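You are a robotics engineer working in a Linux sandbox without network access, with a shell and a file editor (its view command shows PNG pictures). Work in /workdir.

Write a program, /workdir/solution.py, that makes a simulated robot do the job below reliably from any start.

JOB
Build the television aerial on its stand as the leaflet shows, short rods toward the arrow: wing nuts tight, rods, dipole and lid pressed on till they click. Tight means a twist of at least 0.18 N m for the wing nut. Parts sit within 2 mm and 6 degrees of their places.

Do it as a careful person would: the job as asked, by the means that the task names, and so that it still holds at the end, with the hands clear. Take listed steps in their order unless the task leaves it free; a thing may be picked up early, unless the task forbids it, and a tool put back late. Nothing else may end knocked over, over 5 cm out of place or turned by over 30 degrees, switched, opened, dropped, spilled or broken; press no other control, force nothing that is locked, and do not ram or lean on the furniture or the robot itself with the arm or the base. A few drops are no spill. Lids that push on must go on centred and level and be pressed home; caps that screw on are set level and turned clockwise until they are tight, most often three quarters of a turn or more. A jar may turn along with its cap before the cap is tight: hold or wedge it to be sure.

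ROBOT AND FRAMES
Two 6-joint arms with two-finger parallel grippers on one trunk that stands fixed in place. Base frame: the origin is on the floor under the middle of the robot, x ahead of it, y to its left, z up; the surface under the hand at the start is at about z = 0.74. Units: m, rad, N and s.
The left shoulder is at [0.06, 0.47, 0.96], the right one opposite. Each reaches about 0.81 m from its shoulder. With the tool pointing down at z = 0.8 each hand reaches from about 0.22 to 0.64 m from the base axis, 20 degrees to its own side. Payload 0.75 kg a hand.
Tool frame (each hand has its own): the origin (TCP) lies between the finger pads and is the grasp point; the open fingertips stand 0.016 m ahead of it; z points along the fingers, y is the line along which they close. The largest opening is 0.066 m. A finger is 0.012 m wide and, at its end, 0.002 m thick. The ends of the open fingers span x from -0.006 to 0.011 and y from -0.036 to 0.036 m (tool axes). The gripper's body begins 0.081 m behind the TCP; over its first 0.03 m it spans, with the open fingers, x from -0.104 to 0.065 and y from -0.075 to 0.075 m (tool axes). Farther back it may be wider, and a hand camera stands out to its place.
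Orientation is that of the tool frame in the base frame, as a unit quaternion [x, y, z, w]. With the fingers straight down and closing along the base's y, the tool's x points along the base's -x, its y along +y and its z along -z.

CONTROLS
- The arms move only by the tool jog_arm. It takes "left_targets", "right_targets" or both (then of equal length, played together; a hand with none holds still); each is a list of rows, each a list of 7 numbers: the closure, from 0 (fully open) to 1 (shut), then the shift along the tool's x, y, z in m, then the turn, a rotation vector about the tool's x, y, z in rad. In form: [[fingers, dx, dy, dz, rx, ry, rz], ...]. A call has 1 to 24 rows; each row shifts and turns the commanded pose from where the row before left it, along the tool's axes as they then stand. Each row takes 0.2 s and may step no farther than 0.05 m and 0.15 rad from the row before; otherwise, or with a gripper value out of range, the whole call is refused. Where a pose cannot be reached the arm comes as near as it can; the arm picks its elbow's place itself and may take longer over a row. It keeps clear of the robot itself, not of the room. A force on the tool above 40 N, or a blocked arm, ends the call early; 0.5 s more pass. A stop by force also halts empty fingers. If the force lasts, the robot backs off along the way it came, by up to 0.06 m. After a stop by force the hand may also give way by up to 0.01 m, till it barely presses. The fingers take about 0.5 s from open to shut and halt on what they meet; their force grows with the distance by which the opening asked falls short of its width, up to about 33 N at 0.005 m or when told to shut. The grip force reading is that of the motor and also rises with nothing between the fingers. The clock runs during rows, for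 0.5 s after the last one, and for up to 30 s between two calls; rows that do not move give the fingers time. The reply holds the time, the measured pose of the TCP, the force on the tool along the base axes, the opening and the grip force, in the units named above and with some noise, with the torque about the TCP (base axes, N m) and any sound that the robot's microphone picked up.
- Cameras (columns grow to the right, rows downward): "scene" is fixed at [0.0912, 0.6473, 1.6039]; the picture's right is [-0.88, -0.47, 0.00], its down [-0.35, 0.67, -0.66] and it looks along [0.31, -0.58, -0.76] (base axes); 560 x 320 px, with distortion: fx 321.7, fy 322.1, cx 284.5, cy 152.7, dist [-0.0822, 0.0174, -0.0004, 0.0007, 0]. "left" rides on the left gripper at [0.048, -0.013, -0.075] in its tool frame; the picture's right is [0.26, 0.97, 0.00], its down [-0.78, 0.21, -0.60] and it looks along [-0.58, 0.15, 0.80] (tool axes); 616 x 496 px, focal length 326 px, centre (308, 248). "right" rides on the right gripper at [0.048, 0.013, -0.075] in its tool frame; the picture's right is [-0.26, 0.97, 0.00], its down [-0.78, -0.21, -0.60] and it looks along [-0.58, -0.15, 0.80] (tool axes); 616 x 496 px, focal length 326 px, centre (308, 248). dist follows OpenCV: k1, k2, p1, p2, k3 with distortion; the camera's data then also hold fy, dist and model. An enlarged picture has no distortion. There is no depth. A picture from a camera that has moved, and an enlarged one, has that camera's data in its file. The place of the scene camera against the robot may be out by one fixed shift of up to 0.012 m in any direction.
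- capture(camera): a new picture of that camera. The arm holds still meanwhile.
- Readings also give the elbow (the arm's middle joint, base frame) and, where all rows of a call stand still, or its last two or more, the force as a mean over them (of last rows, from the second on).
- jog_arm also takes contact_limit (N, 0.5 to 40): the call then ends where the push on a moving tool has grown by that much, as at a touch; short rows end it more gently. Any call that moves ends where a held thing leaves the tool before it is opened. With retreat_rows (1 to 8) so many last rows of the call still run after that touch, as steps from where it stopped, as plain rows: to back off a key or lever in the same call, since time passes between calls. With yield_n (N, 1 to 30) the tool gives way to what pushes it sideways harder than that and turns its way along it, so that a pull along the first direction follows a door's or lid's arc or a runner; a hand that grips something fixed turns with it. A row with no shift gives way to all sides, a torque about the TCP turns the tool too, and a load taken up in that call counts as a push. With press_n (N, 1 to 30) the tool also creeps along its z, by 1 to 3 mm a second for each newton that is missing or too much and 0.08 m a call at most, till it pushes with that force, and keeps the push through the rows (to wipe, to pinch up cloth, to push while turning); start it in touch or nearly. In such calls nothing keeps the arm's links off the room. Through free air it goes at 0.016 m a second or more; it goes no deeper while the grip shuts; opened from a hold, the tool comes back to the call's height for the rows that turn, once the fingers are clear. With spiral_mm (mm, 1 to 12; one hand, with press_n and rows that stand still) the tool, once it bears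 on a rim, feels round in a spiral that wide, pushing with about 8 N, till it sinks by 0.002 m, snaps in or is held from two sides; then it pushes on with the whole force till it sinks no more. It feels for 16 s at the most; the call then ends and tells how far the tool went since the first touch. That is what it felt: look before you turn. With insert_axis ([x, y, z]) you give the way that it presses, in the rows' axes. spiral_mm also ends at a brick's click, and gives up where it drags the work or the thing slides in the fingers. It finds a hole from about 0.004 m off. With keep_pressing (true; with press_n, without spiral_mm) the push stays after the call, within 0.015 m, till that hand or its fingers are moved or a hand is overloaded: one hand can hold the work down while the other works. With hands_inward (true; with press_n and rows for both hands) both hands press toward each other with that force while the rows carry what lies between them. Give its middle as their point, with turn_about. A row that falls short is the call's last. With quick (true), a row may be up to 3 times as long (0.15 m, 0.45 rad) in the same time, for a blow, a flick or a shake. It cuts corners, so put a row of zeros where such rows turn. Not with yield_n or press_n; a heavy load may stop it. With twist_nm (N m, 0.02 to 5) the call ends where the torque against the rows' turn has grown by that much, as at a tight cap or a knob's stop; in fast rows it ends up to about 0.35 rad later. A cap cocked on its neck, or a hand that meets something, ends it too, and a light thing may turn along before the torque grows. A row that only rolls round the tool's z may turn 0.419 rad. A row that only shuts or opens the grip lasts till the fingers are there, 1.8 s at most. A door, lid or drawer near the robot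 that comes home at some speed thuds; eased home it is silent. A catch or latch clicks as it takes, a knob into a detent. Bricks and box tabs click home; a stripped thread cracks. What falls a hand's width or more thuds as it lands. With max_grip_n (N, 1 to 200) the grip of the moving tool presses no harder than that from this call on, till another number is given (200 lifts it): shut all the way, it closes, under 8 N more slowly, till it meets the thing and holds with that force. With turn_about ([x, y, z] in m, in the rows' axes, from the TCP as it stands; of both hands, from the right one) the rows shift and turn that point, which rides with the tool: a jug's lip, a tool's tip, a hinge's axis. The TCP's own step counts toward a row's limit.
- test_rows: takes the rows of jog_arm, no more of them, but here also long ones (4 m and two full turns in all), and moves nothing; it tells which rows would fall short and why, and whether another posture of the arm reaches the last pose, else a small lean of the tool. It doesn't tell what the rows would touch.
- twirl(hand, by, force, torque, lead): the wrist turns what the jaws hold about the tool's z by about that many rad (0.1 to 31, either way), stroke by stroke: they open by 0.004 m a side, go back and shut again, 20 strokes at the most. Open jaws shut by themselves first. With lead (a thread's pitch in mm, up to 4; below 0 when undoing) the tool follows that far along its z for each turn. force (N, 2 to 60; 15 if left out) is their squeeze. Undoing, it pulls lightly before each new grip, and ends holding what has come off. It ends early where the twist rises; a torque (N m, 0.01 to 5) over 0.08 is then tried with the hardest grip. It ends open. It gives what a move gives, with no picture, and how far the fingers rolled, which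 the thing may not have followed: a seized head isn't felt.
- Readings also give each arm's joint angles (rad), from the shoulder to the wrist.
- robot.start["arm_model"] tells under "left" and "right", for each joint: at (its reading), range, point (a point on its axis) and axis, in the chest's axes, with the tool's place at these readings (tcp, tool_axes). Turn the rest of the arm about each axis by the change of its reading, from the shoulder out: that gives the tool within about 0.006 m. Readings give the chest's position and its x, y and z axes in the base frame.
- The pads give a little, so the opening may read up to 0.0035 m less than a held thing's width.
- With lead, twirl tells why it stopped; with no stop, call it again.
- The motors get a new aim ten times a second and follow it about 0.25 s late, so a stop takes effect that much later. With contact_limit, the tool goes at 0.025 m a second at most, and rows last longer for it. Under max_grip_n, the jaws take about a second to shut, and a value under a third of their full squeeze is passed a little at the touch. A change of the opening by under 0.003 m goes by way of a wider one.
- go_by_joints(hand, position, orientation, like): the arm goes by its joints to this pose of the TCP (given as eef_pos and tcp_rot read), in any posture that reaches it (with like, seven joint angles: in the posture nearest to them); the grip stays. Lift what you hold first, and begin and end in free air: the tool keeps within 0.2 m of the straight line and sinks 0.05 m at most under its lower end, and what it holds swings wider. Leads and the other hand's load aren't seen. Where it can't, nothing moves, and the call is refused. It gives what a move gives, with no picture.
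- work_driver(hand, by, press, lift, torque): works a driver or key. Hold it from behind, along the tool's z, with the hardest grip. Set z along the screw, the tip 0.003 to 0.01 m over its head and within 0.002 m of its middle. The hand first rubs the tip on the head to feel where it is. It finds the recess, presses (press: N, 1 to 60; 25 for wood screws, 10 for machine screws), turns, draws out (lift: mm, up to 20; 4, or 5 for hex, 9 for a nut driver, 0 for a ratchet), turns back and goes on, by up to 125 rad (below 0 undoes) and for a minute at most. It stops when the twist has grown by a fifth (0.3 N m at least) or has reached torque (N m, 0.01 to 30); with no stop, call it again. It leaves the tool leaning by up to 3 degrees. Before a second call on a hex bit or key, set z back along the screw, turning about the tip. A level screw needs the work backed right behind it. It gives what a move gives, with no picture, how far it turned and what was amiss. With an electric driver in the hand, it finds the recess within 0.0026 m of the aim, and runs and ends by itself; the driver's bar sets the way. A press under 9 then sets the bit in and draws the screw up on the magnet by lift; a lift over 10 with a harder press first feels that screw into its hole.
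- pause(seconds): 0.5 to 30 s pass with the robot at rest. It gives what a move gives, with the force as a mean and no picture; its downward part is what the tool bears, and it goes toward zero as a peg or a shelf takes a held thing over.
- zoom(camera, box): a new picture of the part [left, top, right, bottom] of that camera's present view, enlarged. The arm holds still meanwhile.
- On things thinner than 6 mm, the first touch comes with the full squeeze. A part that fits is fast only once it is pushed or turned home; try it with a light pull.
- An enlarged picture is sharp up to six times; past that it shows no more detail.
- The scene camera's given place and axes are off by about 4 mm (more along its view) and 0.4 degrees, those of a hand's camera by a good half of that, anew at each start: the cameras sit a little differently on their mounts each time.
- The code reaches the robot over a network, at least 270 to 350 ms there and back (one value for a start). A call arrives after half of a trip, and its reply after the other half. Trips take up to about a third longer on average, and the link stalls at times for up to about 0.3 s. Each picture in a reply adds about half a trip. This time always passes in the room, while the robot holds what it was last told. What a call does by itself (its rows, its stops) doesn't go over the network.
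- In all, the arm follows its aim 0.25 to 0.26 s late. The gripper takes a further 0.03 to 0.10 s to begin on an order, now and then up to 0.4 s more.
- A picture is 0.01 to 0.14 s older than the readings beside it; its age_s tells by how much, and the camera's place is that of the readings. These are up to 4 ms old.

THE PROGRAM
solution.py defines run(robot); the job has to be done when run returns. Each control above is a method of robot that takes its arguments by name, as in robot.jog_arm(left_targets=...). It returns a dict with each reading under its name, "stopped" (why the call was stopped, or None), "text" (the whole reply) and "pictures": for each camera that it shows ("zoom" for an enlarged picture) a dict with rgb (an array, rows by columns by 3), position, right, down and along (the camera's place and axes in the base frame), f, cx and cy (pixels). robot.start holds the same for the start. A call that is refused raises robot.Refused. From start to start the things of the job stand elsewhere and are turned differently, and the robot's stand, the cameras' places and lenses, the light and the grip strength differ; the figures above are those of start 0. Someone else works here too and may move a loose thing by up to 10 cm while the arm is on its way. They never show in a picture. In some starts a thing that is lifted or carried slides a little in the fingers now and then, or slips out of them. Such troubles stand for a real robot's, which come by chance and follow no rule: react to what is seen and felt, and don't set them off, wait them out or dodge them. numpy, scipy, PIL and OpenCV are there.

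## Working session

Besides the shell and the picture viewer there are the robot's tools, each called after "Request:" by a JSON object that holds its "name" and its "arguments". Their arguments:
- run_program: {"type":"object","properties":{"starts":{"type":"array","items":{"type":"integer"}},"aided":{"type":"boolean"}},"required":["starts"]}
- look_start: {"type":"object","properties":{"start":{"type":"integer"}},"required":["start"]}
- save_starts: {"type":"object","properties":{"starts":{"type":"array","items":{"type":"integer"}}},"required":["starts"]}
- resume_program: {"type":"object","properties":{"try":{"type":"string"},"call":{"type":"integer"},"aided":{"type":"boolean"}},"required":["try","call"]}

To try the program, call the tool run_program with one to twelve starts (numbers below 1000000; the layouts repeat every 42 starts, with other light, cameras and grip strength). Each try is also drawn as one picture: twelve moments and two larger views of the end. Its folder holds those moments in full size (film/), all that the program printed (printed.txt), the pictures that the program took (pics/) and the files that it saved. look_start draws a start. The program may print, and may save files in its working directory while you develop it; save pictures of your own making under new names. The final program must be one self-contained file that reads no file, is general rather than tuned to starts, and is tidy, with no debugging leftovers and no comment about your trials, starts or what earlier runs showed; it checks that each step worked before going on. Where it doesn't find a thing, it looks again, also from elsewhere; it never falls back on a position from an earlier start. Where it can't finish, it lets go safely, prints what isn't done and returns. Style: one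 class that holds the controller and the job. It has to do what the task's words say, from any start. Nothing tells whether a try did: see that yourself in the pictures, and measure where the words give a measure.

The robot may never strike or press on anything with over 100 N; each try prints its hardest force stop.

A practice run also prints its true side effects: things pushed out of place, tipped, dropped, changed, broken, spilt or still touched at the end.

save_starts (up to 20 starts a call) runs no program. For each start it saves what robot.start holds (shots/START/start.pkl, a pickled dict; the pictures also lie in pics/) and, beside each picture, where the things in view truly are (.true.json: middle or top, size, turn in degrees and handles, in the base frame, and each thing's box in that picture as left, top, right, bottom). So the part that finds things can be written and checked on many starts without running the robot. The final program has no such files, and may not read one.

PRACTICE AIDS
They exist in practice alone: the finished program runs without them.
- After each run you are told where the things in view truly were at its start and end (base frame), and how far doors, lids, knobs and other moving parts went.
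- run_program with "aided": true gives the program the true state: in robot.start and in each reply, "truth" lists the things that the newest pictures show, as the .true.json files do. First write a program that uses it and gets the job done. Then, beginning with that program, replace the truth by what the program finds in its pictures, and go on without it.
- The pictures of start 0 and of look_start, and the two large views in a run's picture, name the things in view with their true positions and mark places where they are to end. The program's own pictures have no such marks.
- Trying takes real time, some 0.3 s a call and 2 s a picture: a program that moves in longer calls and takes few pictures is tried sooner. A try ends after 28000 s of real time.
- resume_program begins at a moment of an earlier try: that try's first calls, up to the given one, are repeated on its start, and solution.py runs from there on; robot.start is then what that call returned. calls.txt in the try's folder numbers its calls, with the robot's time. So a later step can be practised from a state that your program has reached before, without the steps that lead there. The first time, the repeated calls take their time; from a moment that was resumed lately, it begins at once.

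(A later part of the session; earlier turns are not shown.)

```bash
cd /workdir; cat src/i_job.py src/h_move.py
```

```text
    # ---- taking and setting down
    def look(self, hand, names, **slacks):
        """Takes a picture and fits the named parts in it. Returns those that were found."""
        view = self.picture(hand)
        return [name for name in names if self.locate(view, name, slacks.get(name))]

    def neighbours(self, point, reach, without=()):
        """The parts within reach of a point, the nearest first."""
        gaps = {name: distance(SHAPES[kind], move(inv(T), point[None]), reach) for name, (kind, T) in self.layout().items() if name not in without}
        return sorted((name for name in gaps if gaps[name] < reach), key=gaps.get)

    def widest(self, T, least, points):
        """The widest opening of the fingers that leaves them room at T."""
        return next((width for width in (OPENING, 0.05, 0.036) if width > least and hand_room(T, width, points) > 0.006), least)

    def holds(self, hand):
        return self.width(hand) > 0.004

    def take(self, name, way):
        """Picks a part up. False if it has to be planned anew."""
        hand, planned = way.hand, self.pose(name)
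        self.park(OTHER[hand])
        goal = lambda back=0.0: backed(self.pose(name) @ way.G, back)
        self.travel(hand, self.joints_for(hand, goal(0.048)), self.widest(goal(0.048), way.opening, self.obstacles(self.layout())))
        self.loosen(name, spread(1, 1, 0.5, 1, 1, 2))
        others = self.neighbours(planned[:3, 3], 0.07, [name])[:3]
        if name not in self.look(hand, [name] + others, **{name: spread(8, 8, 4, 8, 8, 8)}):
            self.forget(name)
            return False
        self.ground(name)
        change = offset(planned, self.pose(name))
        log('take', name, hand, 'change', mm(change), 'opening', round(way.opening, 3), 'lean', round(lean(goal()) / DEG))  # dev
        if (norm(change[3:]) > 7 * DEG or self.joints_for(hand, goal(), -0.02) is None
                or hand_room(goal(), way.opening, self.obstacles(self.layout(), name)) < -0.0005):
            return False
        self.glide(hand, goal(0.018), closure=1 - way.opening / OPENING)
        self.loosen(name, spread(0.5, 0.5, 0.2, 0.5, 0.5, 1))
        if not self.look(hand, [name], **{name: spread(4, 4, 2, 4, 4, 4)}):
            raise RuntimeError(f'the {name} is not to be seen from close by')
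        self.glide(hand, goal(0.008))
        self.settle(hand, goal(0.008), 0.0015)
        self.glide(hand, goal())
        log('   grasp error', mm(offset(goal(), self.pose(hand))))  # dev
        self.set_fingers(hand, 0)
        state(self, hand, 'gripped')  # dev
        self.attach(name, hand)
        self.loosen(name, spread(1.5, 1.5, 1.5, 3, 3, 3))
        self.squeeze(hand, name, way)
        if not -0.005 < self.width(hand) - way.grip.width < 0.0025:
            self.let_go(hand, way.opening)
            self.forget(name)
            return False
        self.glide(hand, lifted(self.pose(hand), 0.008))
        self.grip[hand] = way.grip
        if not self.holds(hand):
            raise RuntimeError(f'the {name} slipped out')
        return True

    def squeeze(self, hand, name, way):
        """Takes in that the jaws have turned and centred the part."""
        node = self.nodes[name]
        line = node.T[:3, :3] @ way.grip.G[:3, 1]
        node.T = turned(node.T, np.cross(line, [0, 1, 0]), PAD)
        node.T[1, 3] -= move(node.T @ way.grip.G, PAD)[1]

    def let_go(self, hand, width, parent=None):
        """Opens the fingers that far and draws them back."""
        name = self.load(hand)
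        self.relax(hand)
        self.attach(name, parent)
        self.loosen(name, spread(1, 1, 1.5, 2, 2, 2))
        self.set_fingers(hand, min(width, OPENING))
        self.glide(hand, backed(self.pose(hand), 0.04))

    def hover(self, hand, name, goal, heights, others):
        """Brings a held part over its goal, looking on the way down, and from the side if it hides what lies below."""
        heights = [h for h in heights if self.joints_for(hand, goal(h), 0.02) is not None]
        if not heights:
            raise RuntimeError(f'the place for the {name} is out of reach')
        self.travel(hand, self.joints_for(hand, goal(heights[0])))
        self.loosen(name, spread(1, 1, 1, 2, 2, 2))
        found = self.look(hand, [name] + others, **{name: spread(6, 6, 6, 8, 8, 8)})
        for side in (0.025, -0.025) if others else ():
            aside = self.joints_for(hand, goal(heights[0]) @ shift(y=side), 0.02)
            log('   doubt', mm(self.doubt(name, others[0])))  # dev
            if (others[0] not in found or self.doubt(name, others[0])[:2].max() > 0.0008) and aside is not None:
                self.travel(hand, aside)
                found = self.look(hand, [name] + others, **{others[0]: spread(3, 3, 1, 0.2, 0.2, 0.5)})
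                self.travel(hand, self.joints_for(hand, goal(heights[0])))
        for height in heights[1:]:
            self.glide(hand, goal(height))
            if not self.holds(hand):
                raise RuntimeError(f'the {name} slipped out')
            found = self.look(hand, [name] + others, **{name: spread(3, 3, 3, 5, 5, 5)})
        return found

    def set_down(self, hand, stage):
        name = self.load(hand)
        kind = self.nodes[name].kind
        def goal(height):
            return lifted(stage.T, height + MAT - lowest(SHAPES[kind], stage.T)) @ inv(self.nodes[name].T)
        self.hover(hand, name, goal, (0.015,), [])
        self.glide(hand, goal(0.004))
        self.glide(hand, goal(-0.002), 0.003)
        self.let_go(hand, self.grip[hand].width + 0.008)
        self.transfers += 1
        if tilt(inv(stage.T) @ stage.lands) > 0.05 or tilt(stage.lands) > 0.1:
            self.forget(name)
        else:
            self.nodes[name].T = frame(rz(heading(self.pose(name))), (*self.pose(name)[:2, 3], stage.lands[2, 3]))

    # ---- screwing
    def roll(self, hand, angle, width, pace=0.4, **options):
        """Sets the fingers and then rolls the wrist clockwise; False if that was stopped."""
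        self.closure[hand], count = 1 - width / OPENING, int(np.ceil(abs(angle) / pace + 1e-6))
        self.command(hand, self.aim[hand] - [0, 0, 0, 0, 0, SIDE[hand] * angle])
        rows = [[self.closure[hand], 0, 0, 0, 0, 0, step] for step in [0] + [angle / count] * count]
        return not self.call('jog_arm', **{hand + '_targets': rows}, **options)['stopped']

    def twist(self, hand):
        """The torque with which the wrist turns clockwise."""
        return -float(self.pose(hand)[:3, 2] @ self.reply[hand + '_ft_torque'])

    def find_nut(self, hand, name, step, others):
        """Looks for a nut on its stud. Returns how far it is above its seat, or None."""
        view, seat, fits = self.picture(hand), lifted(step.seats[0], -THREAD), []
        for other in others:
            self.locate(view, other)
        for height, yaw in itertools.product((0.001, 0.0045), np.arange(6) * np.pi / 6):
            T = seat @ frame(rz(yaw), (0, 0, height))
            self.add(name, step.on, T, spread(0.5, 0.5, 2.5, 1, 1, 12))
            fits.append((self.match(view, name, tries=0), T))
        found, T = max(fits, key=lambda item: item[0].score if item[0] else 0)
        self.add(name, step.on, T, spread(0.5, 0.5, 2.5, 1, 1, 12))
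        return offset(seat, self.nodes[name].T)[2] if found and self.locate(view, name, tries=0) else None

    def spin(self, hand, name, middle, strokes):
        """Turns a nut by its wings, half a turn a stroke. True if it has become tight."""
        wings = heading(inv(middle) @ self.pose(name) @ frame(DOWN))
        start = wrap(wings + 0.325, np.pi) - 0.325
        at = lambda: offset(middle, self.pose(hand))[5]
        self.roll(hand, start - at(), CLEAR)
        for k in range(strokes):
            if k:
                self.roll(hand, -STROKE / 2 - at(), CLEAR)
            ok = self.roll(hand, STROKE / 2 - at(), DRIVE, twist_nm=0.3)
            state(self, hand, f'stroke {k} twist {self.twist(hand):.2f} off {mm(offset(middle, self.pose(hand)))}'); show_truth(self, hand, 'nut', above=0.8) if k % 3 == 0 else 0  # dev
            if not ok:
                for _ in range(8):
                    self.roll(hand, 0.08, DRIVE)
                    state(self, hand, f'tighten twist {self.twist(hand):.2f} off {mm(offset(middle, self.pose(hand)))}')  # dev
                    if self.twist(hand) > 0.4:
                        return True
                return False
        return False

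    def screw(self, name, step):
        """Screws a nut that sits on its stud down till it is tight. False if it has come off."""
        seat, tight = lambda: (self.pose(step.on) @ lifted(step.seats[0], -THREAD))[:3, 3], False
        others = self.fixture(step, seat())
        way = min(filter(None, (turning_way(hand, seat(), self.obstacles(self.layout(), name)) for hand in HANDS)), key=lambda way: way.cost)
        hand, planned = way.hand, seat()
        log('SCREW', name, hand, 'cost', round(way.cost, 1), 'room', round(way.room * 1e3, 1), 'lean', round(lean(way.T) / DEG))  # dev
        goal = lambda back=0.0: backed(shift(*(seat() - planned)) @ way.T, back)
        self.park(OTHER[hand])
        for _ in range(5):
            self.travel(hand, self.joints_for(hand, goal(0.035)), CLEAR)
            self.loosen('stand', spread(1, 1, 0.2, 0.05, 0.05, 0.3))
            height = self.find_nut(hand, name, step, others)
            log('NUT', name, height and round(height * 1e3, 1), tight); show_truth(self, hand, 'nut', above=0.8)  # dev
            if height is None:
                self.forget(name)
                return False
            if tight and height < 0.002:
                return True
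            self.glide(hand, goal(0.012))
            self.look(hand, others + [name])
            self.glide(hand, goal(0.004))
            self.settle(hand, goal(0.004), 0.001)
            self.glide(hand, goal())
            tight = self.spin(hand, name, goal(), 15)
            self.roll(hand, -0.3, DRIVE)
            self.set_fingers(hand, CLEAR)
            self.glide(hand, backed(self.pose(hand), 0.03))
        raise RuntimeError(f'the {name} does not get tight')

    # ---- mounting
    def fixture(self, step, point):
        """The parts by which the place of a step is told."""
        near = [name for name in self.neighbours(point, 0.05) if name in self.mounted or name == 'stand']
        return [step.on] + [name for name in near if name != step.on][:3]

    def mount(self, hand, step):
        """Puts the held part on its seat. True if it sits there."""
        name = self.load(hand)
        width, others = self.grip[hand].width, self.fixture(step, (self.pose(step.on) @ step.seats[0])[:3, 3])
        cost, seat = seat_option(hand, inv(self.nodes[name].T), width, step, self.pose(step.on), self.obstacles(self.layout(), name))
        log('mount', name, hand, 'cost', round(cost, 1), others)  # dev
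        if cost == np.inf:
            cost, seat = seat_option(hand, self.grip[hand].G, width, step, self.pose(step.on), self.obstacles(self.layout(), name))
        def goal(height):
            return lifted(self.pose(step.on) @ seat, height) @ inv(self.nodes[name].T)
        self.loosen('stand', spread(1, 1, 0.2, 0.05, 0.05, 0.3))
        self.hover(hand, name, goal, step.first + np.array([0.028, 0.014, 0.006]), others)
        self.settle(hand, goal(step.first + 0.003))
        log('   doubt', mm(self.doubt(name, step.on)))  # dev
        self.checkpoint('hover ' + name)  # dev
        where = lambda: mm(offset(self.pose(step.on) @ seat, self.pose(name)))  # dev
        self.glide(hand, goal(step.first - 0.002)); state(self, hand, f'touch {where()}')
        if step.kind == 'nut':
            self.wiggle(hand, 0.0015, 0.002); state(self, hand, f'wiggled {where()}')
        else:
            self.wiggle(hand, 0.001, 0.002); state(self, hand, f'wiggled {where()}')
            for z in np.arange(step.first - 0.008, -0.003, -0.005):
                self.glide(hand, goal(z)); state(self, hand, f'z {z*1e3:.0f} {where()}')
                if self.reply[hand + '_force'][2] > 12: break
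            for k in range(1 if step.kind in ('boom', 'clamp', 'bracket') else 5):
                self.push(hand, 5); state(self, hand, f'push {k} {where()}')
                if 'click' in self.reply['text'] or self.reply[hand + '_force'][2] > 26: break
        show_truth(self, hand, step.kind, above=0.8)
        self.let_go(hand, width + 0.008, step.on)
        if step.kind == 'nut':
            self.checkpoint('set ' + name)  # dev
            if not self.screw(name, step):
                return False
        else:
            self.set_fingers(hand, self.widest(self.pose(hand), width + 0.008, self.obstacles(self.layout())))
            self.look(hand, others + [name], **{name: spread(4, 4, 5, 6, 6, 6)})
            log('PLACED', name, where(), mm(self.doubt(name, step.on)))
            show_truth(self, hand, step.kind, above=0.8)
            self.tie(name, step.on, seat, spread(0.4, 0.4, 0.4, 0.7, 0.7, 0.7))
        self.mounted.append(name)
        return True

    def advance(self, step):
        """Takes the next action toward a step. True once its part is mounted."""
        if self.lacking():
            self.seek()
        name, way = self.best_way(step)
        if way is None:
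            raise RuntimeError(f'no way to take a {step.kind}')
        log('WAY', name, way.hand, round(way.cost, 1), 'staged' if way.stage else 'direct', way.skew)  # dev
        if way.stage is None:
            for other in self.layout():
                aside = other not in self.mounted + ['stand', name] and self.clearing(other, name)
                if aside:
                    name, way = other, aside
                    log('CLEARING', name)  # dev
                    break
        if not self.take(name, way):
            return False
        if way.stage:
            self.set_down(way.hand, way.stage)
            return False
        return self.mount(way.hand, step)

    # ---- travelling
    def tool_at(self, hand, q):
        """Where the tool truly is when the joints read q."""
        arm = shift(*-SHOULDER[hand]) @ forward(hand, q + self.joint_errors(hand, q)[0])
        return self.nodes[hand + ' base'].T @ arm @ self.nodes[hand + ' wrist'].T @ self.nodes[hand].T

    def load(self, hand):
        return next((name for name, node in self.nodes.items() if node.kind and node.parent == hand), None)

    def surroundings(self, hand):
        """Points on all that a travelling hand has to keep clear of."""
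        other = links(OTHER[hand], self.q[OTHER[hand]])[0][[2, 4, 5], :3, 3]
        arm = (np.linspace(other[:-1], other[1:], 12).reshape(-1, 1, 3) + 0.07 * np.vstack([np.eye(3), -np.eye(3)])).reshape(-1, 3)
        return np.vstack([self.obstacles(self.layout(), self.load(hand)), move(self.pose('mat'), EASEL), arm])

    def clearance(self, hand, q, points):
        """The room around the hand, its load and the forearm at the joint readings q; 0.03 at the most."""
        T, load, width = self.tool_at(hand, q), self.load(hand), max(self.width(hand), OPENING * (1 - self.closure[hand]))
        bodies = [(BODY, T)] + [(FINGERS[s], T @ shift(y=s * width / 2)) for s in (-1, 1)]
        if load:
            bodies.append((SHAPES[self.nodes[load].kind], T @ self.nodes[load].T))
        rooms = [arm_room(hand, q, points), 0.03]
        for shape, U in bodies:
            corners = move(U, shape.corners)
            near = points[((points > corners.min(0) - 0.03) & (points < corners.max(0) + 0.03)).all(1)]
            rooms += [distance(shape, move(inv(U), near)), corners[:, 2].min() - TABLE]
        return min(rooms)

    def above(self, hand, T, height):
        """Joint readings for the pose T raised to a height, and drawn in toward the shoulder as far as need be."""
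        inward = unit(np.append(SHOULDER[hand][:2] - T[:2, 3], 0))
        for k in range(9):
            q = self.joints_for(hand, shift(*(0.02 * k * inward + max(height - T[2, 3], 0) * UP)) @ T, 0.02)
            if q is not None and q[2] > 0.6:
                return q
        return None

    def routes(self, hand, end):
        """Ways through the joints' space to the readings end, the shortest first."""
        S, E = self.pose(hand), self.tool_at(hand, end)
        yield [end]
        for height in (0.85, 0.9, 0.95, 1.0, 1.06):
            for out, back in ((0, 0), (0.05, 0), (0, 0.05), (0.05, 0.05)):
                first, last = backed(S, out), backed(E, back)
                stops = [self.joints_for(hand, first), self.above(hand, first, height), self.above(hand, last, height), self.joints_for(hand, last)]
                yield [q for q in stops if q is not None] + [end]
            near = [self.above(hand, frame(T[:3, :3], SHOULDER[hand] + (T[:3, 3] - SHOULDER[hand]) * [0.8, 0.8, 1]), height) for T in (S, E)]
            yield [q for q in (self.above(hand, S, height), *near, self.above(hand, E, height)) if q is not None] + [end]

    def travel(self, hand, end, width=None):
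        """Takes the hand through free air to the joint readings end, by a route with room to spare."""
        if end is None:
            raise RuntimeError('the place is out of reach')
        if width is not None:
            self.closure[hand] = 1 - width / OPENING
        points, load, best = self.surroundings(hand), self.load(hand), None
        span = np.abs(SHAPES[self.nodes[load].kind].corners).max() if load else 0
        ends = [self.clearance(hand, q, points) for q in (self.q[hand], end)]
        for stops in self.routes(hand, end):
            path, gone, last = [], [0.0], self.q[hand]
            for stop in stops:
                turns = np.abs(stop - last)
                sweep = turns @ [0.5, 0.55, 0.4, 0.1, 0.2, 0.03] + span * (turns[0] + turns[3:].sum())
                count = int(np.ceil(max(sweep / 0.045, turns[3:].sum() / 0.22 + turns[:3].sum() / 0.15) - 0.05))
                path += [last + (stop - last) * (k + 1) / count for k in range(count)]
                gone += [gone[-1] + sweep * (k + 1) / count for k in range(count)]
                last = stop if count else last
            spare = 0.0
            for q, s in zip(path, gone[1:]):
                need = min(0.025, ends[0] - 0.002 + 0.12 * s, ends[1] - 0.002 + 0.12 * (gone[-1] - s))
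                spare = min(spare, self.clearance(hand, q, points) - need)
                if best and spare <= best.spare:
                    break
            else:
                best = Rec(spare=spare, path=path or [end])
            if best.spare == 0:
                break
        log('travel', hand, len(best.path), 'spare', round(best.spare * 1e3), (np.array(ends) * 1e3).round())  # dev
        if best.spare < -0.018:
            raise RuntimeError('no free way for the hand')
        if not self.follow(hand, best.path, quick=True):
            raise RuntimeError('the hand was stopped on its way')

    def park(self, hand):
        q = PARKED
        if norm(self.q[hand] - q) > 0.2:
            self.travel(hand, q)

    def lookout(self, hand, point, reach, avoid=()):
        """Joint readings and their cost for a view of a point from about that far above, unlike the views to avoid."""
        options, points = [], self.surroundings(hand)
        for slant, bearing, spin in itertools.product((0, 0.25, 0.5, 0.75), np.arange(8) * np.pi / 4, np.arange(12) * np.pi / 6):
            R = rz(bearing) @ ry(slant) @ rz(spin) @ DOWN
            if slant or not bearing:
                q = inverse(hand, frame(R @ rx(-0.2), point - reach * R[:, 2]) @ inv(self.lens[hand]), 0.1)
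                if q is not None and q[2] > 0.7:
                    alike = sum(max(0, 1 - norm(R[:, 2] - d) / 0.5) for d in avoid)
                    options.append((4 * slant ** 2 + 0.15 * norm(q - self.q[hand]) + 0.15 * abs(q[3]) + 3 * alike, q, R[:, 2]))
        for cost, q, direction in sorted(options, key=lambda o: o[0])[:30]:
            if self.clearance(hand, q, points) > 0.025:
                return Rec(cost=cost, hand=hand, q=q, direction=direction)
        return None
```

```bash
cd /workdir; cat src/c_parts.py src/e_plan.py
```

```text
def legs(length, height):
    """The two legs of a clip, which straddle the boom."""
    return [p for s in (-1, 1) for p in prism([(s * 11.1, 0), (s * 9.7, 0), (s * 7.9, 1.6), (s * 7.9, height), (s * 11.1, height)],
                                              -length, length, 'x', w=0.6)]


def stud(x, foot, top):
    return tube((x, 0, foot), (x, 0, top - 1), 2.8, ends=(0.5, 0)) + ring((x, 0, top), 2.0, rim=True)


def rod_shape(half):
    return (box(-7, 7, -11.1, 11.1, 9.1, 23, 1.3, w=2) + legs(7, 9.1)
            + [p for s in (-1, 1) for p in tube((0, s * 11.1, 16), (0, s * half, 16), 4.7, ends=(1, 2), vague=1.2)])


def stand_shape():
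    arrow = [(89.6, -9.2), (124.6, -9.2), (124.6, -22.4), (155, 0), (124.6, 22.4), (124.6, 9.2), (89.6, 9.2)]
    return (box(-170, 170, -42.5, 42.5, 0, 8.5, 2) + tube((-10.1, 0, 8.5), (-10.1, 0, 79.8), 12.4, ends=(0.5, 0))
            + box(-50.2, 30, -13.3, 13.3, 79.8, 85.8, 1.8) + stud(-35.1, 85.8, 112) + stud(14.9, 85.8, 112)
            + outline([(x, y, 8.6) for x, y in arrow]))


def boom_shape(sides=1.0):
    holes = [ring((x, 0, 15), 3.35 if abs(x) == 25 else 2.37, w=3) for x in (-125, -68, -25, 25, 70, 125, 180, 235, 290)]
    ends = [outline([(x, -7.5, 15), (x, 7.5, 15)]) for x in (-279.5, 305.5)] if sides < 1 else []
    return box(-279.5, 305.5, -7.5, 7.5, 0, 15, w=sides) + stud(-265, 15, 28) + sum(holes + ends, [])


def clamp_shape():
    return (box(-38, 38, -11, 11, 9, 12) + box(-38, 38, -11, -7.9, 0, 9) + box(-38, 38, 7.9, 11, 0, 9)
            + ring((25, 0, 12), 3.5) + ring((-25, 0, 12), 3.5))


def nut_shape():
    wing = [(5.3, 0), (12.25, 4.5), (16, 12.2), (14.5, 19), (9.35, 19), (5.3, 9.5)]
    return (tube((0, 0, 0), (0, 0, 9), 7.26) + ring((0, 0, 9), 3.3) + ring((0, 0, 0), 3.3, (0, 0, -1))
            + [p for s in (-1, 1) for p in prism([(s * x, z) for x, z in wing], -1.5, 1.5, 'y')])


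def bracket_shape():
    pieces = box(-24.6, 25.4, -7.4, 7.4, 9.5, 13) + ring((-44.5, 0, 13), 3.5, w=2)
    for x0, x1 in ((-55.5, -24.6), (25.4, 43.3)):
        pieces += box(x0, x1, -11, 11, 9.5, 13) + box(x0, x1, -11, -8.1, 0, 9.5) + box(x0, x1, 8.1, 11, 0, 9.5)
    for x, top in STEPS:
        pieces += box(x - 12, x + 12, -7.4, 7.4, top - 12, top) + ring((x, 0, top), 2.4, w=2)
        if top > 25:
            pieces += box(x - 12, x - 7, -7, 7, 13, top - 12)
    return pieces


def dipole_shape():
    pieces = (box(-22.3, 22.3, -27, 27, 14.8, 22, 2.7) + box(-18.5, 18.5, -23.5, 23.5, 22, 28) + legs(20, 14.8)
              + outline([(14.5, 19.5, 28), (-14.5, 19.5, 28), (-14.5, -19.5, 28), (14.5, -19.5, 28)]))
    for s in (-1, 1):
        bow = [(16.45 * np.cos(a), s * (108 + 16.45 * np.sin(a)), 17.25) for a in np.linspace(0, np.pi, 5)]
        path = [(16.45, s * 27, 17.25)] + bow + [(-16.45, s * 27, 17.25)]
        for a, b in zip(path, path[1:]):
            pieces += tube(a, b, 2.85, ends=(0, 0), vague=0.6)
    return pieces


def balun_shape():
    return box(-14, 14, -19, 19, 0, 1.3) + box(-8, 8, -10.6, 10.6, -2, 20, 3.4) + ring((0, 14.2, 1.5), 3) + ring((0, -14.2, 1.5), 3)


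def finger_shape(s, apart=0.0):
    """A finger in the tool's frame, on side s and that many mm from the middle."""
    tip, root, knuckle, carrier = [(x0, x1, s * (apart + y0), s * (apart + y1), z) for x0, x1, y0, y1, z in (
        (-1.5, 8.6, 0.2, 1.7, 15.7), (-17.5, 17.5, 4.5, 22.2, -30), (-27, 29, 3, 25, -42), (-33, 29, 4, 25, -62))]
    return loft(tip, root) + loft(root, knuckle, w=0) + loft(knuckle, carrier, w=0)


STEPS = ((-4.5, 25), (19.5, 59), (43.4, 93))
ROD_LENGTHS = {'reflector': 139, 'red': 84, 'yellow': 74, 'green': 64}
SHAPES = {kind: assemble(pieces) for kind, pieces in {
    'stand': stand_shape(), 'boom': boom_shape(), 'clamp': clamp_shape(), 'nut': nut_shape(), 'bracket': bracket_shape(),
    'dipole': dipole_shape(), 'balun': balun_shape(), 'lid': box(-22, 22, -27, 27, 0, 24, 1),
    **{kind: rod_shape(half) for kind, half in ROD_LENGTHS.items()}}.items()}
FINGERS = {s: assemble(finger_shape(s)) for s in (-1, 1)}
TABLE, MAT, MAT_SIZE = 0.740, 0.747, np.array([0.36, 0.9])
MAT_SHAPE = assemble(box(-180, 180, -450, 450, -2, 0))
SINGLE = ('stand', 'boom', 'clamp', 'bracket', 'dipole', 'balun', 'lid')


# ---------------------------------------------------------------- room for the hand
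BODY = assemble(box(-16, 26, -77, 77, -96, -70) + box(24, 68, -26, 26, -92, -66) + box(-35, 32, -30, 30, -215, -60)
                + box(-114, -33, -24, 24, -143, -98))
ROBOT = np.array([(x, y, 0.835) for x in (0.08, 0.13, 0.175) for y in np.arange(-0.7, 0.7, 0.01)]
                 + [(0.06 + 0.07 * np.cos(a), y + 0.07 * np.sin(a), z) for y in (-0.47, 0.47)
                    for a in np.arange(-2, 2.1, 0.25) for z in np.arange(0.85, 1.0, 0.015)])
EASEL = np.array([(0.2 + 0.35 * z, y, z) for y in np.arange(-0.25, 0.25, 0.012) for z in np.arange(0, 0.24, 0.015)])
PARKED = np.array([-0.1, -0.15, 1.55, 0, 1.65, 0])


def surface_points(shape):
    """Points along the edges and across the faces of a shape's solids."""
    points = []
    for solid in shape.solids:
        on = np.abs(solid.corners @ solid.planes[:, :3].T - solid.planes[:, 3]) < 1e-6
        for (a, faces_a), (b, faces_b) in itertools.combinations(zip(solid.corners, on), 2):
            if (faces_a & faces_b).any():
                points.append(np.linspace(a, b, int(norm(a - b) / 0.004) + 2))
    points = np.vstack(points)
    return points[np.unique(np.round(points / 0.002), axis=0, return_index=True)[1]]


CLOUDS = {kind: surface_points(shape) for kind, shape in SHAPES.items()}


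def distance(shape, points, far=0.03):
    """About how far the nearest of the points is from a shape, in its frame; far at the most."""
    low, high = shape.corners.min(0) - far, shape.corners.max(0) + far
    points = points[((points > low) & (points < high)).all(1)]
    return float((shape.planes[..., :3] @ points.T - shape.planes[..., 3:]).max(1).min(initial=far))


def lowest(shape, T):
    return float((shape.corners @ T[2, :3]).min() + T[2, 3])


def fingertips_low(T, width):
    return min(lowest(FINGERS[s], T @ shift(y=s * width / 2)) for s in (-1, 1))


def hand_room(T, width, points):
    """The room that the hand has to spare among the points; the body needs more of it than the fingers."""
    p = move(inv(T), points)
    body = min(distance(BODY, p), lowest(BODY, T) - MAT)
    p[:, 1] = np.abs(p[:, 1]) - width / 2
    return min(distance(FINGERS[1], p) - 0.001, (body - 0.005) / 2)


def arm_room(hand, q, points):
    wrist, elbow = links(hand, q)[0][[4, 2], :3, 3]
    p = points[points[:, 2] > min(wrist[2], elbow[2]) - 0.07] - elbow
    along = wrist - elbow
    aside = p - np.outer(np.clip(p @ along / (along @ along), 0, 1), along)
    return float(np.linalg.norm(aside, axis=1).min(initial=1)) - 0.04


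def lean(T):
    """How far the fingers are from pointing down."""
    return np.pi - tilt(T)


def strain(q, T):
    """How poor a posture is for fine work: a stretched arm, a leaning hand, joints near their ends."""
    if q is None or q[2] < 0.56 or lean(T) > 53 * DEG:
        return np.inf
    ends = np.maximum(0.3 - np.minimum(q - LOWEST, HIGHEST - q), 0)
    return (max(1.1 - q[2], 0) / 0.3) ** 2 + (lean(T) / (35 * DEG)) ** 2 + 10 * float(ends @ ends) + 0.1 * q[3] ** 2


# ---------------------------------------------------------------- how the parts can be held, and where they go
def grips(point, width, yaw=0, fits=True, cost=0.0, pitches=range(-48, 49, 8), rolls=(0,), depth=5.0):
    """Ways to pinch a point of a part (mm and degrees), the fingertips at most depth below it. With those that fit, it can be mounted."""
    found = []
    for flip, pitch, roll in itertools.product((0, 180), pitches, rolls):
        R = tool_axes((yaw + flip) * DEG, pitch * DEG, roll * DEG)
        G = frame(R, np.array(point) * MM - R @ PAD)
        too_deep = (point[2] - depth) * MM - fingertips_low(G, width * MM) if fits else 0
        found.append(Rec(G=lifted(G, max(too_deep, 0)), width=width * MM, fits=fits, cost=cost))
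    return found


ALL_ROUND = range(-180, 180, 15)
ROD_GRIPS = grips((0, 0, 18.5), 14, 90, depth=7) + [grip for y in (-24, 24) for grip in (
    grips((0, y, 16), 9.7, 90, cost=2.0, pitches=range(-32, 33, 16), rolls=(-15, 0, 15), depth=8)
    + grips((0, y, 16), 9.7, 90, False, 0.5, pitches=(-24, 0, 24), rolls=[r for r in ALL_ROUND if abs(r) > 15]))]
GRIPS = {
    'boom': grips((8, 0, 8.5), 15, depth=6),
    'clamp': grips((0, 0, 7.5), 22) + grips((-29, 0, 7.5), 22, fits=False, cost=0.7) + grips((29, 0, 7.5), 22, fits=False, cost=0.7),
    'nut': grips((0, 0, 5), 14.5, depth=3.8) + grips((0, 0, 12), 32, 90, False, 0.5, ALL_ROUND),
    'bracket': grips((-4.5, 0, 21), 14.8) + grips((19.5, 0, 53), 14.8, cost=0.7),
    'dipole': grips((0, 0, 20), 44.6, 90, depth=3.5) + grips((0, 0, 20), 54, cost=0.5, depth=3.7),
    'balun': grips((0, 0, 15), 16, 90, depth=6) + grips((0, 0, 15), 21.2, depth=6),
    'lid': grips((0, 0, 14), 44, 90, depth=7) + grips((0, 0, 14), 54, cost=0.5, depth=7),
    **dict.fromkeys(ROD_LENGTHS, ROD_GRIPS)}
MIDDLES = {'stand': (0, 0, 10), 'boom': (13, 0, 7.5), 'clamp': (0, 0, 7.5), 'nut': (0, 0, 7), 'bracket': (8, 0, 34), 'dipole': (0, 0, 18), 'balun': (0, 0, 7),
           'lid': (0, 0, 15), **dict.fromkeys(ROD_LENGTHS, (0, 0, 15))}
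SMALL = ('clamp', 'nut', 'balun', 'lid')
STROKE, DRIVE, CLEAR, THREAD = np.pi + 0.65, 0.018, 0.039, 0.0056


def resting(kind, R):
    """The pose into which a part falls when it is let go on a level surface (z = 0), turned by R."""
    corners = SHAPES[kind].corners - np.array(MIDDLES[kind]) * MM
    tips = spokes(UP, 16)[:16]
    for size in (0.05, 0.01, 0.002):
        ways = np.array([np.eye(3)] + [turn(size * axis) for axis in tips])
        while k := np.argmax((ways[:, 2] @ R @ corners.T).min(1) - 1e-7 * (np.arange(17) > 0)):
            R = ways[k] @ R
    return grounded(kind, R)


def grounded(kind, R):
    return lifted(frame(R), -lowest(SHAPES[kind], frame(R)))


def righting(kind, G):
    """The most upright pose in which a part held so can be set down (on z = 0), and the pose into which it then falls."""
    excess = lean(G) - 46 * DEG
    if excess < 2.5 * DEG:
        return grounded(kind, np.eye(3)), grounded(kind, np.eye(3))
    R = turn(excess * unit(np.cross(G[:3, 2], -UP) + [1e-6, 0, 0]))
    return grounded(kind, R), resting(kind, R)


def leaflet_step(kind, on, x, z, first, turns=2):
    """A part's seat (mm) on another, how far above it they first meet, and in how many ways it can be turned there."""
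    seats = [frame(rz(2 * np.pi * k / turns), (x * MM, 0, z * MM)) for k in range(turns)]
    return Rec(kind=kind, on=on, seats=seats, first=first * MM)


LEAFLET = [leaflet_step(*entry) for entry in (
    ('boom', 'stand', -10.1, 85.8, 26.2, 1), ('clamp', 'boom', 0, 6, 11.2), ('nut', 'boom', -25, 23.6, 2.6, 18), ('nut', 'boom', 25, 23.6, 2.6, 18),
    ('bracket', 'boom', -220.5, 5.5, 13, 1), ('nut', 'boom', -265, 25.4, 2.6, 18),
    ('dipole', 'boom', -125, 0.2, 14.8), ('balun', 'dipole', 0, 22, 8), ('lid', 'dipole', 0, 22, 6),
    *[('reflector', 'bracket', x, top - 9.1, 9.1) for x, top in STEPS],
    *[(kind, 'boom', x, 5.9, 9.1) for kind, places in (('red', (-68, 70)), ('yellow', (125, 180)), ('green', (235, 290))) for x in places])]


def effort(hand, T):
    return strain(inverse(hand, T, 0.04), T)


def posture_cost(hand, T, width, points, rise=0.008):
    """How hard it is to work with the tool at T, to come to it along the fingers and to rise from it."""
    cost = effort(hand, T)
    if cost == np.inf or inverse(hand, lifted(T, rise), 0.02) is None or inverse(hand, backed(T, 0.05), 0.02) is None:
        return np.inf
    near = points[np.abs(points - backed(T, 0.06)[:3, 3]).max(1) < 0.17]
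    room = np.inf
    for U in (T, backed(T, 0.02), backed(T, 0.045), lifted(T, rise)):
        room = min(room, hand_room(U, width, near))
        if room < 0:
            return np.inf
    if arm_room(hand, inverse(hand, T), points) < 0.005:
        return np.inf
    return cost + 2 * max(1 - room / 0.003, 0)


def pick_option(hand, grip, kind, T, points, skews=((0, 0),)):
    """The best way to take a part that lies at T with this grip, the jaws twisted and tipped by one of the skews (degrees)."""
    plain, best = T @ grip.G, None
    if lean(plain) > 53 * DEG or norm(plain[:2, 3] - SHOULDER[hand][:2]) > 0.76:
        return None
    floor, own, pad = max(lowest(SHAPES[kind], T), TABLE), move(T, CLOUDS[kind]), move(plain, PAD)
    for twist, tip in skews:
        cost = grip.cost + abs(twist) / 12 + abs(tip) / 8
        tool = turned(turned(plain, tip * DEG * np.cross(plain[:3, 1], UP), pad), twist * DEG * UP, pad) if twist or tip else plain
        if cost + effort(hand, tool) >= (best.cost if best else np.inf):
            continue
        p = move(inv(tool), own)
        between = np.abs(p[(np.abs(p[:, 0] - PAD[0]) < 0.007) & (np.abs(p[:, 2] - 0.008) < 0.008), 1])
        width = max(grip.width, 2 * between.max(initial=0)) if twist or tip else grip.width
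        for gap, more in ((0.007, 0), (0.011, 0.2), (0.004, 0.8)):
            opening = min(width + 2 * gap, OPENING)
            higher = max(floor + 0.0012 - fingertips_low(tool, opening), 0)
            if higher < (0.005 if tip else 0.003):
                total = cost + more + posture_cost(hand, lifted(tool, higher), opening, np.vstack([points, own]))
                if total < (best.cost if best else np.inf):
                    best = Rec(cost=total, hand=hand, grip=grip, G=inv(T) @ lifted(tool, higher), opening=opening, skew=(twist, tip), stage=None)
                    break
    return best


def transfer_picks(kind, T, points, skewed=False):
    """All the ways to take a part that lies at T; the skewed ones meet a small part at a slant."""
    skews = list(itertools.product((0, 12, -12, 24, -24, 36, -36, 48, -48), (0, 8, -8, 16, -16, 24, -24)))[1:] if skewed else [(0, 0)]
    if kind in SMALL or not skewed:
        for grip in sorted(GRIPS[kind], key=lambda grip: lean(T @ grip.G)):
            yield from filter(None, (pick_option(hand, grip, kind, T, points, skews) for hand in HANDS))


def easiest_pick(kind, T, points):
    """The cost of the easiest way to take a part, or of the first that is easy enough."""
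    least = np.inf
    for option in itertools.chain(transfer_picks(kind, T, points), transfer_picks(kind, T, points, True)):
        least = min(least, option.cost)
        if least < 2:
            break
    return least


def seat_option(hand, G, width, step, fixture, points):
    """The cost and the seat that suit a part held so best."""
    ranked = sorted((effort(hand, fixture @ seat @ G), k) for k, seat in enumerate(step.seats))
    costs = [(posture_cost(hand, fixture @ step.seats[k] @ G, width + 0.007, points, step.first + 0.008), k)
             for cost, k in ranked[:4] if cost < np.inf]
    cost, k = min(costs, default=(np.inf, 0))
    return cost, step.seats[k]


def direct_way(kind, T, points, seatings):
    """The best pick of a part at T after which it can be mounted at once."""
    best = None
    for seating in seatings:
        if best and seating.cost + seating.grip.cost >= best.cost:
            break
        option = pick_option(seating.hand, seating.grip, kind, T, points, [(0, 0), (10, 0), (-10, 0)][:3 if kind in SMALL else 1])
        if option and (best is None or option.cost + seating.cost < best.cost):
            best = option
            best.cost += seating.cost
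    return best


def turning_way(hand, seat, points):
    """The best posture for spinning a nut down to its seat by rolling the wrist: the joints at the middle of a stroke."""
    near, best = points[np.abs(points - seat).max(1) < 0.25], None
    rolls = np.arange(-11, 12) * STROKE / 15
    for slant, bearing in [(0, 0)] + list(itertools.product(np.arange(5, 31, 5) * DEG, np.arange(12) * 30 * DEG)):
        R = rz(bearing) @ ry(slant) @ DOWN
        for higher in (0, 0.003):
            tips = max(0.002 + 0.023 * math.sin(slant), 0.004) + higher
            T = frame(R, seat + (tips + 0.003) * UP - 0.0127 * R[:, 2])
            q = inverse(hand, T, -0.2)
            if q is None:
                continue
            q[5] = 0
            T = forward(hand, q)
            cost = effort(hand, T) + (slant / 0.3) ** 2 + higher / 0.01
            if cost >= (best.cost if best else np.inf) or inverse(hand, backed(T, 0.04), 0.02) is None or arm_room(hand, q, points) < 0.005:
                continue
            rooms = np.array([hand_room(T @ frame(rz(roll)), CLEAR, near) for roll in rolls])
            for k in range(len(rolls) - 15):
                total, middle = cost + 3 * max(1 - rooms[k:k + 16].min() / 0.003, 0) ** 2, (rolls[k] + rolls[k + 15]) / 2
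                if total + 0.1 * abs(middle) < (best.cost if best else np.inf):
                    best = Rec(cost=total + 0.1 * abs(middle), hand=hand, T=T @ frame(rz(middle)), room=rooms[k:k + 16].min())
    return best
```

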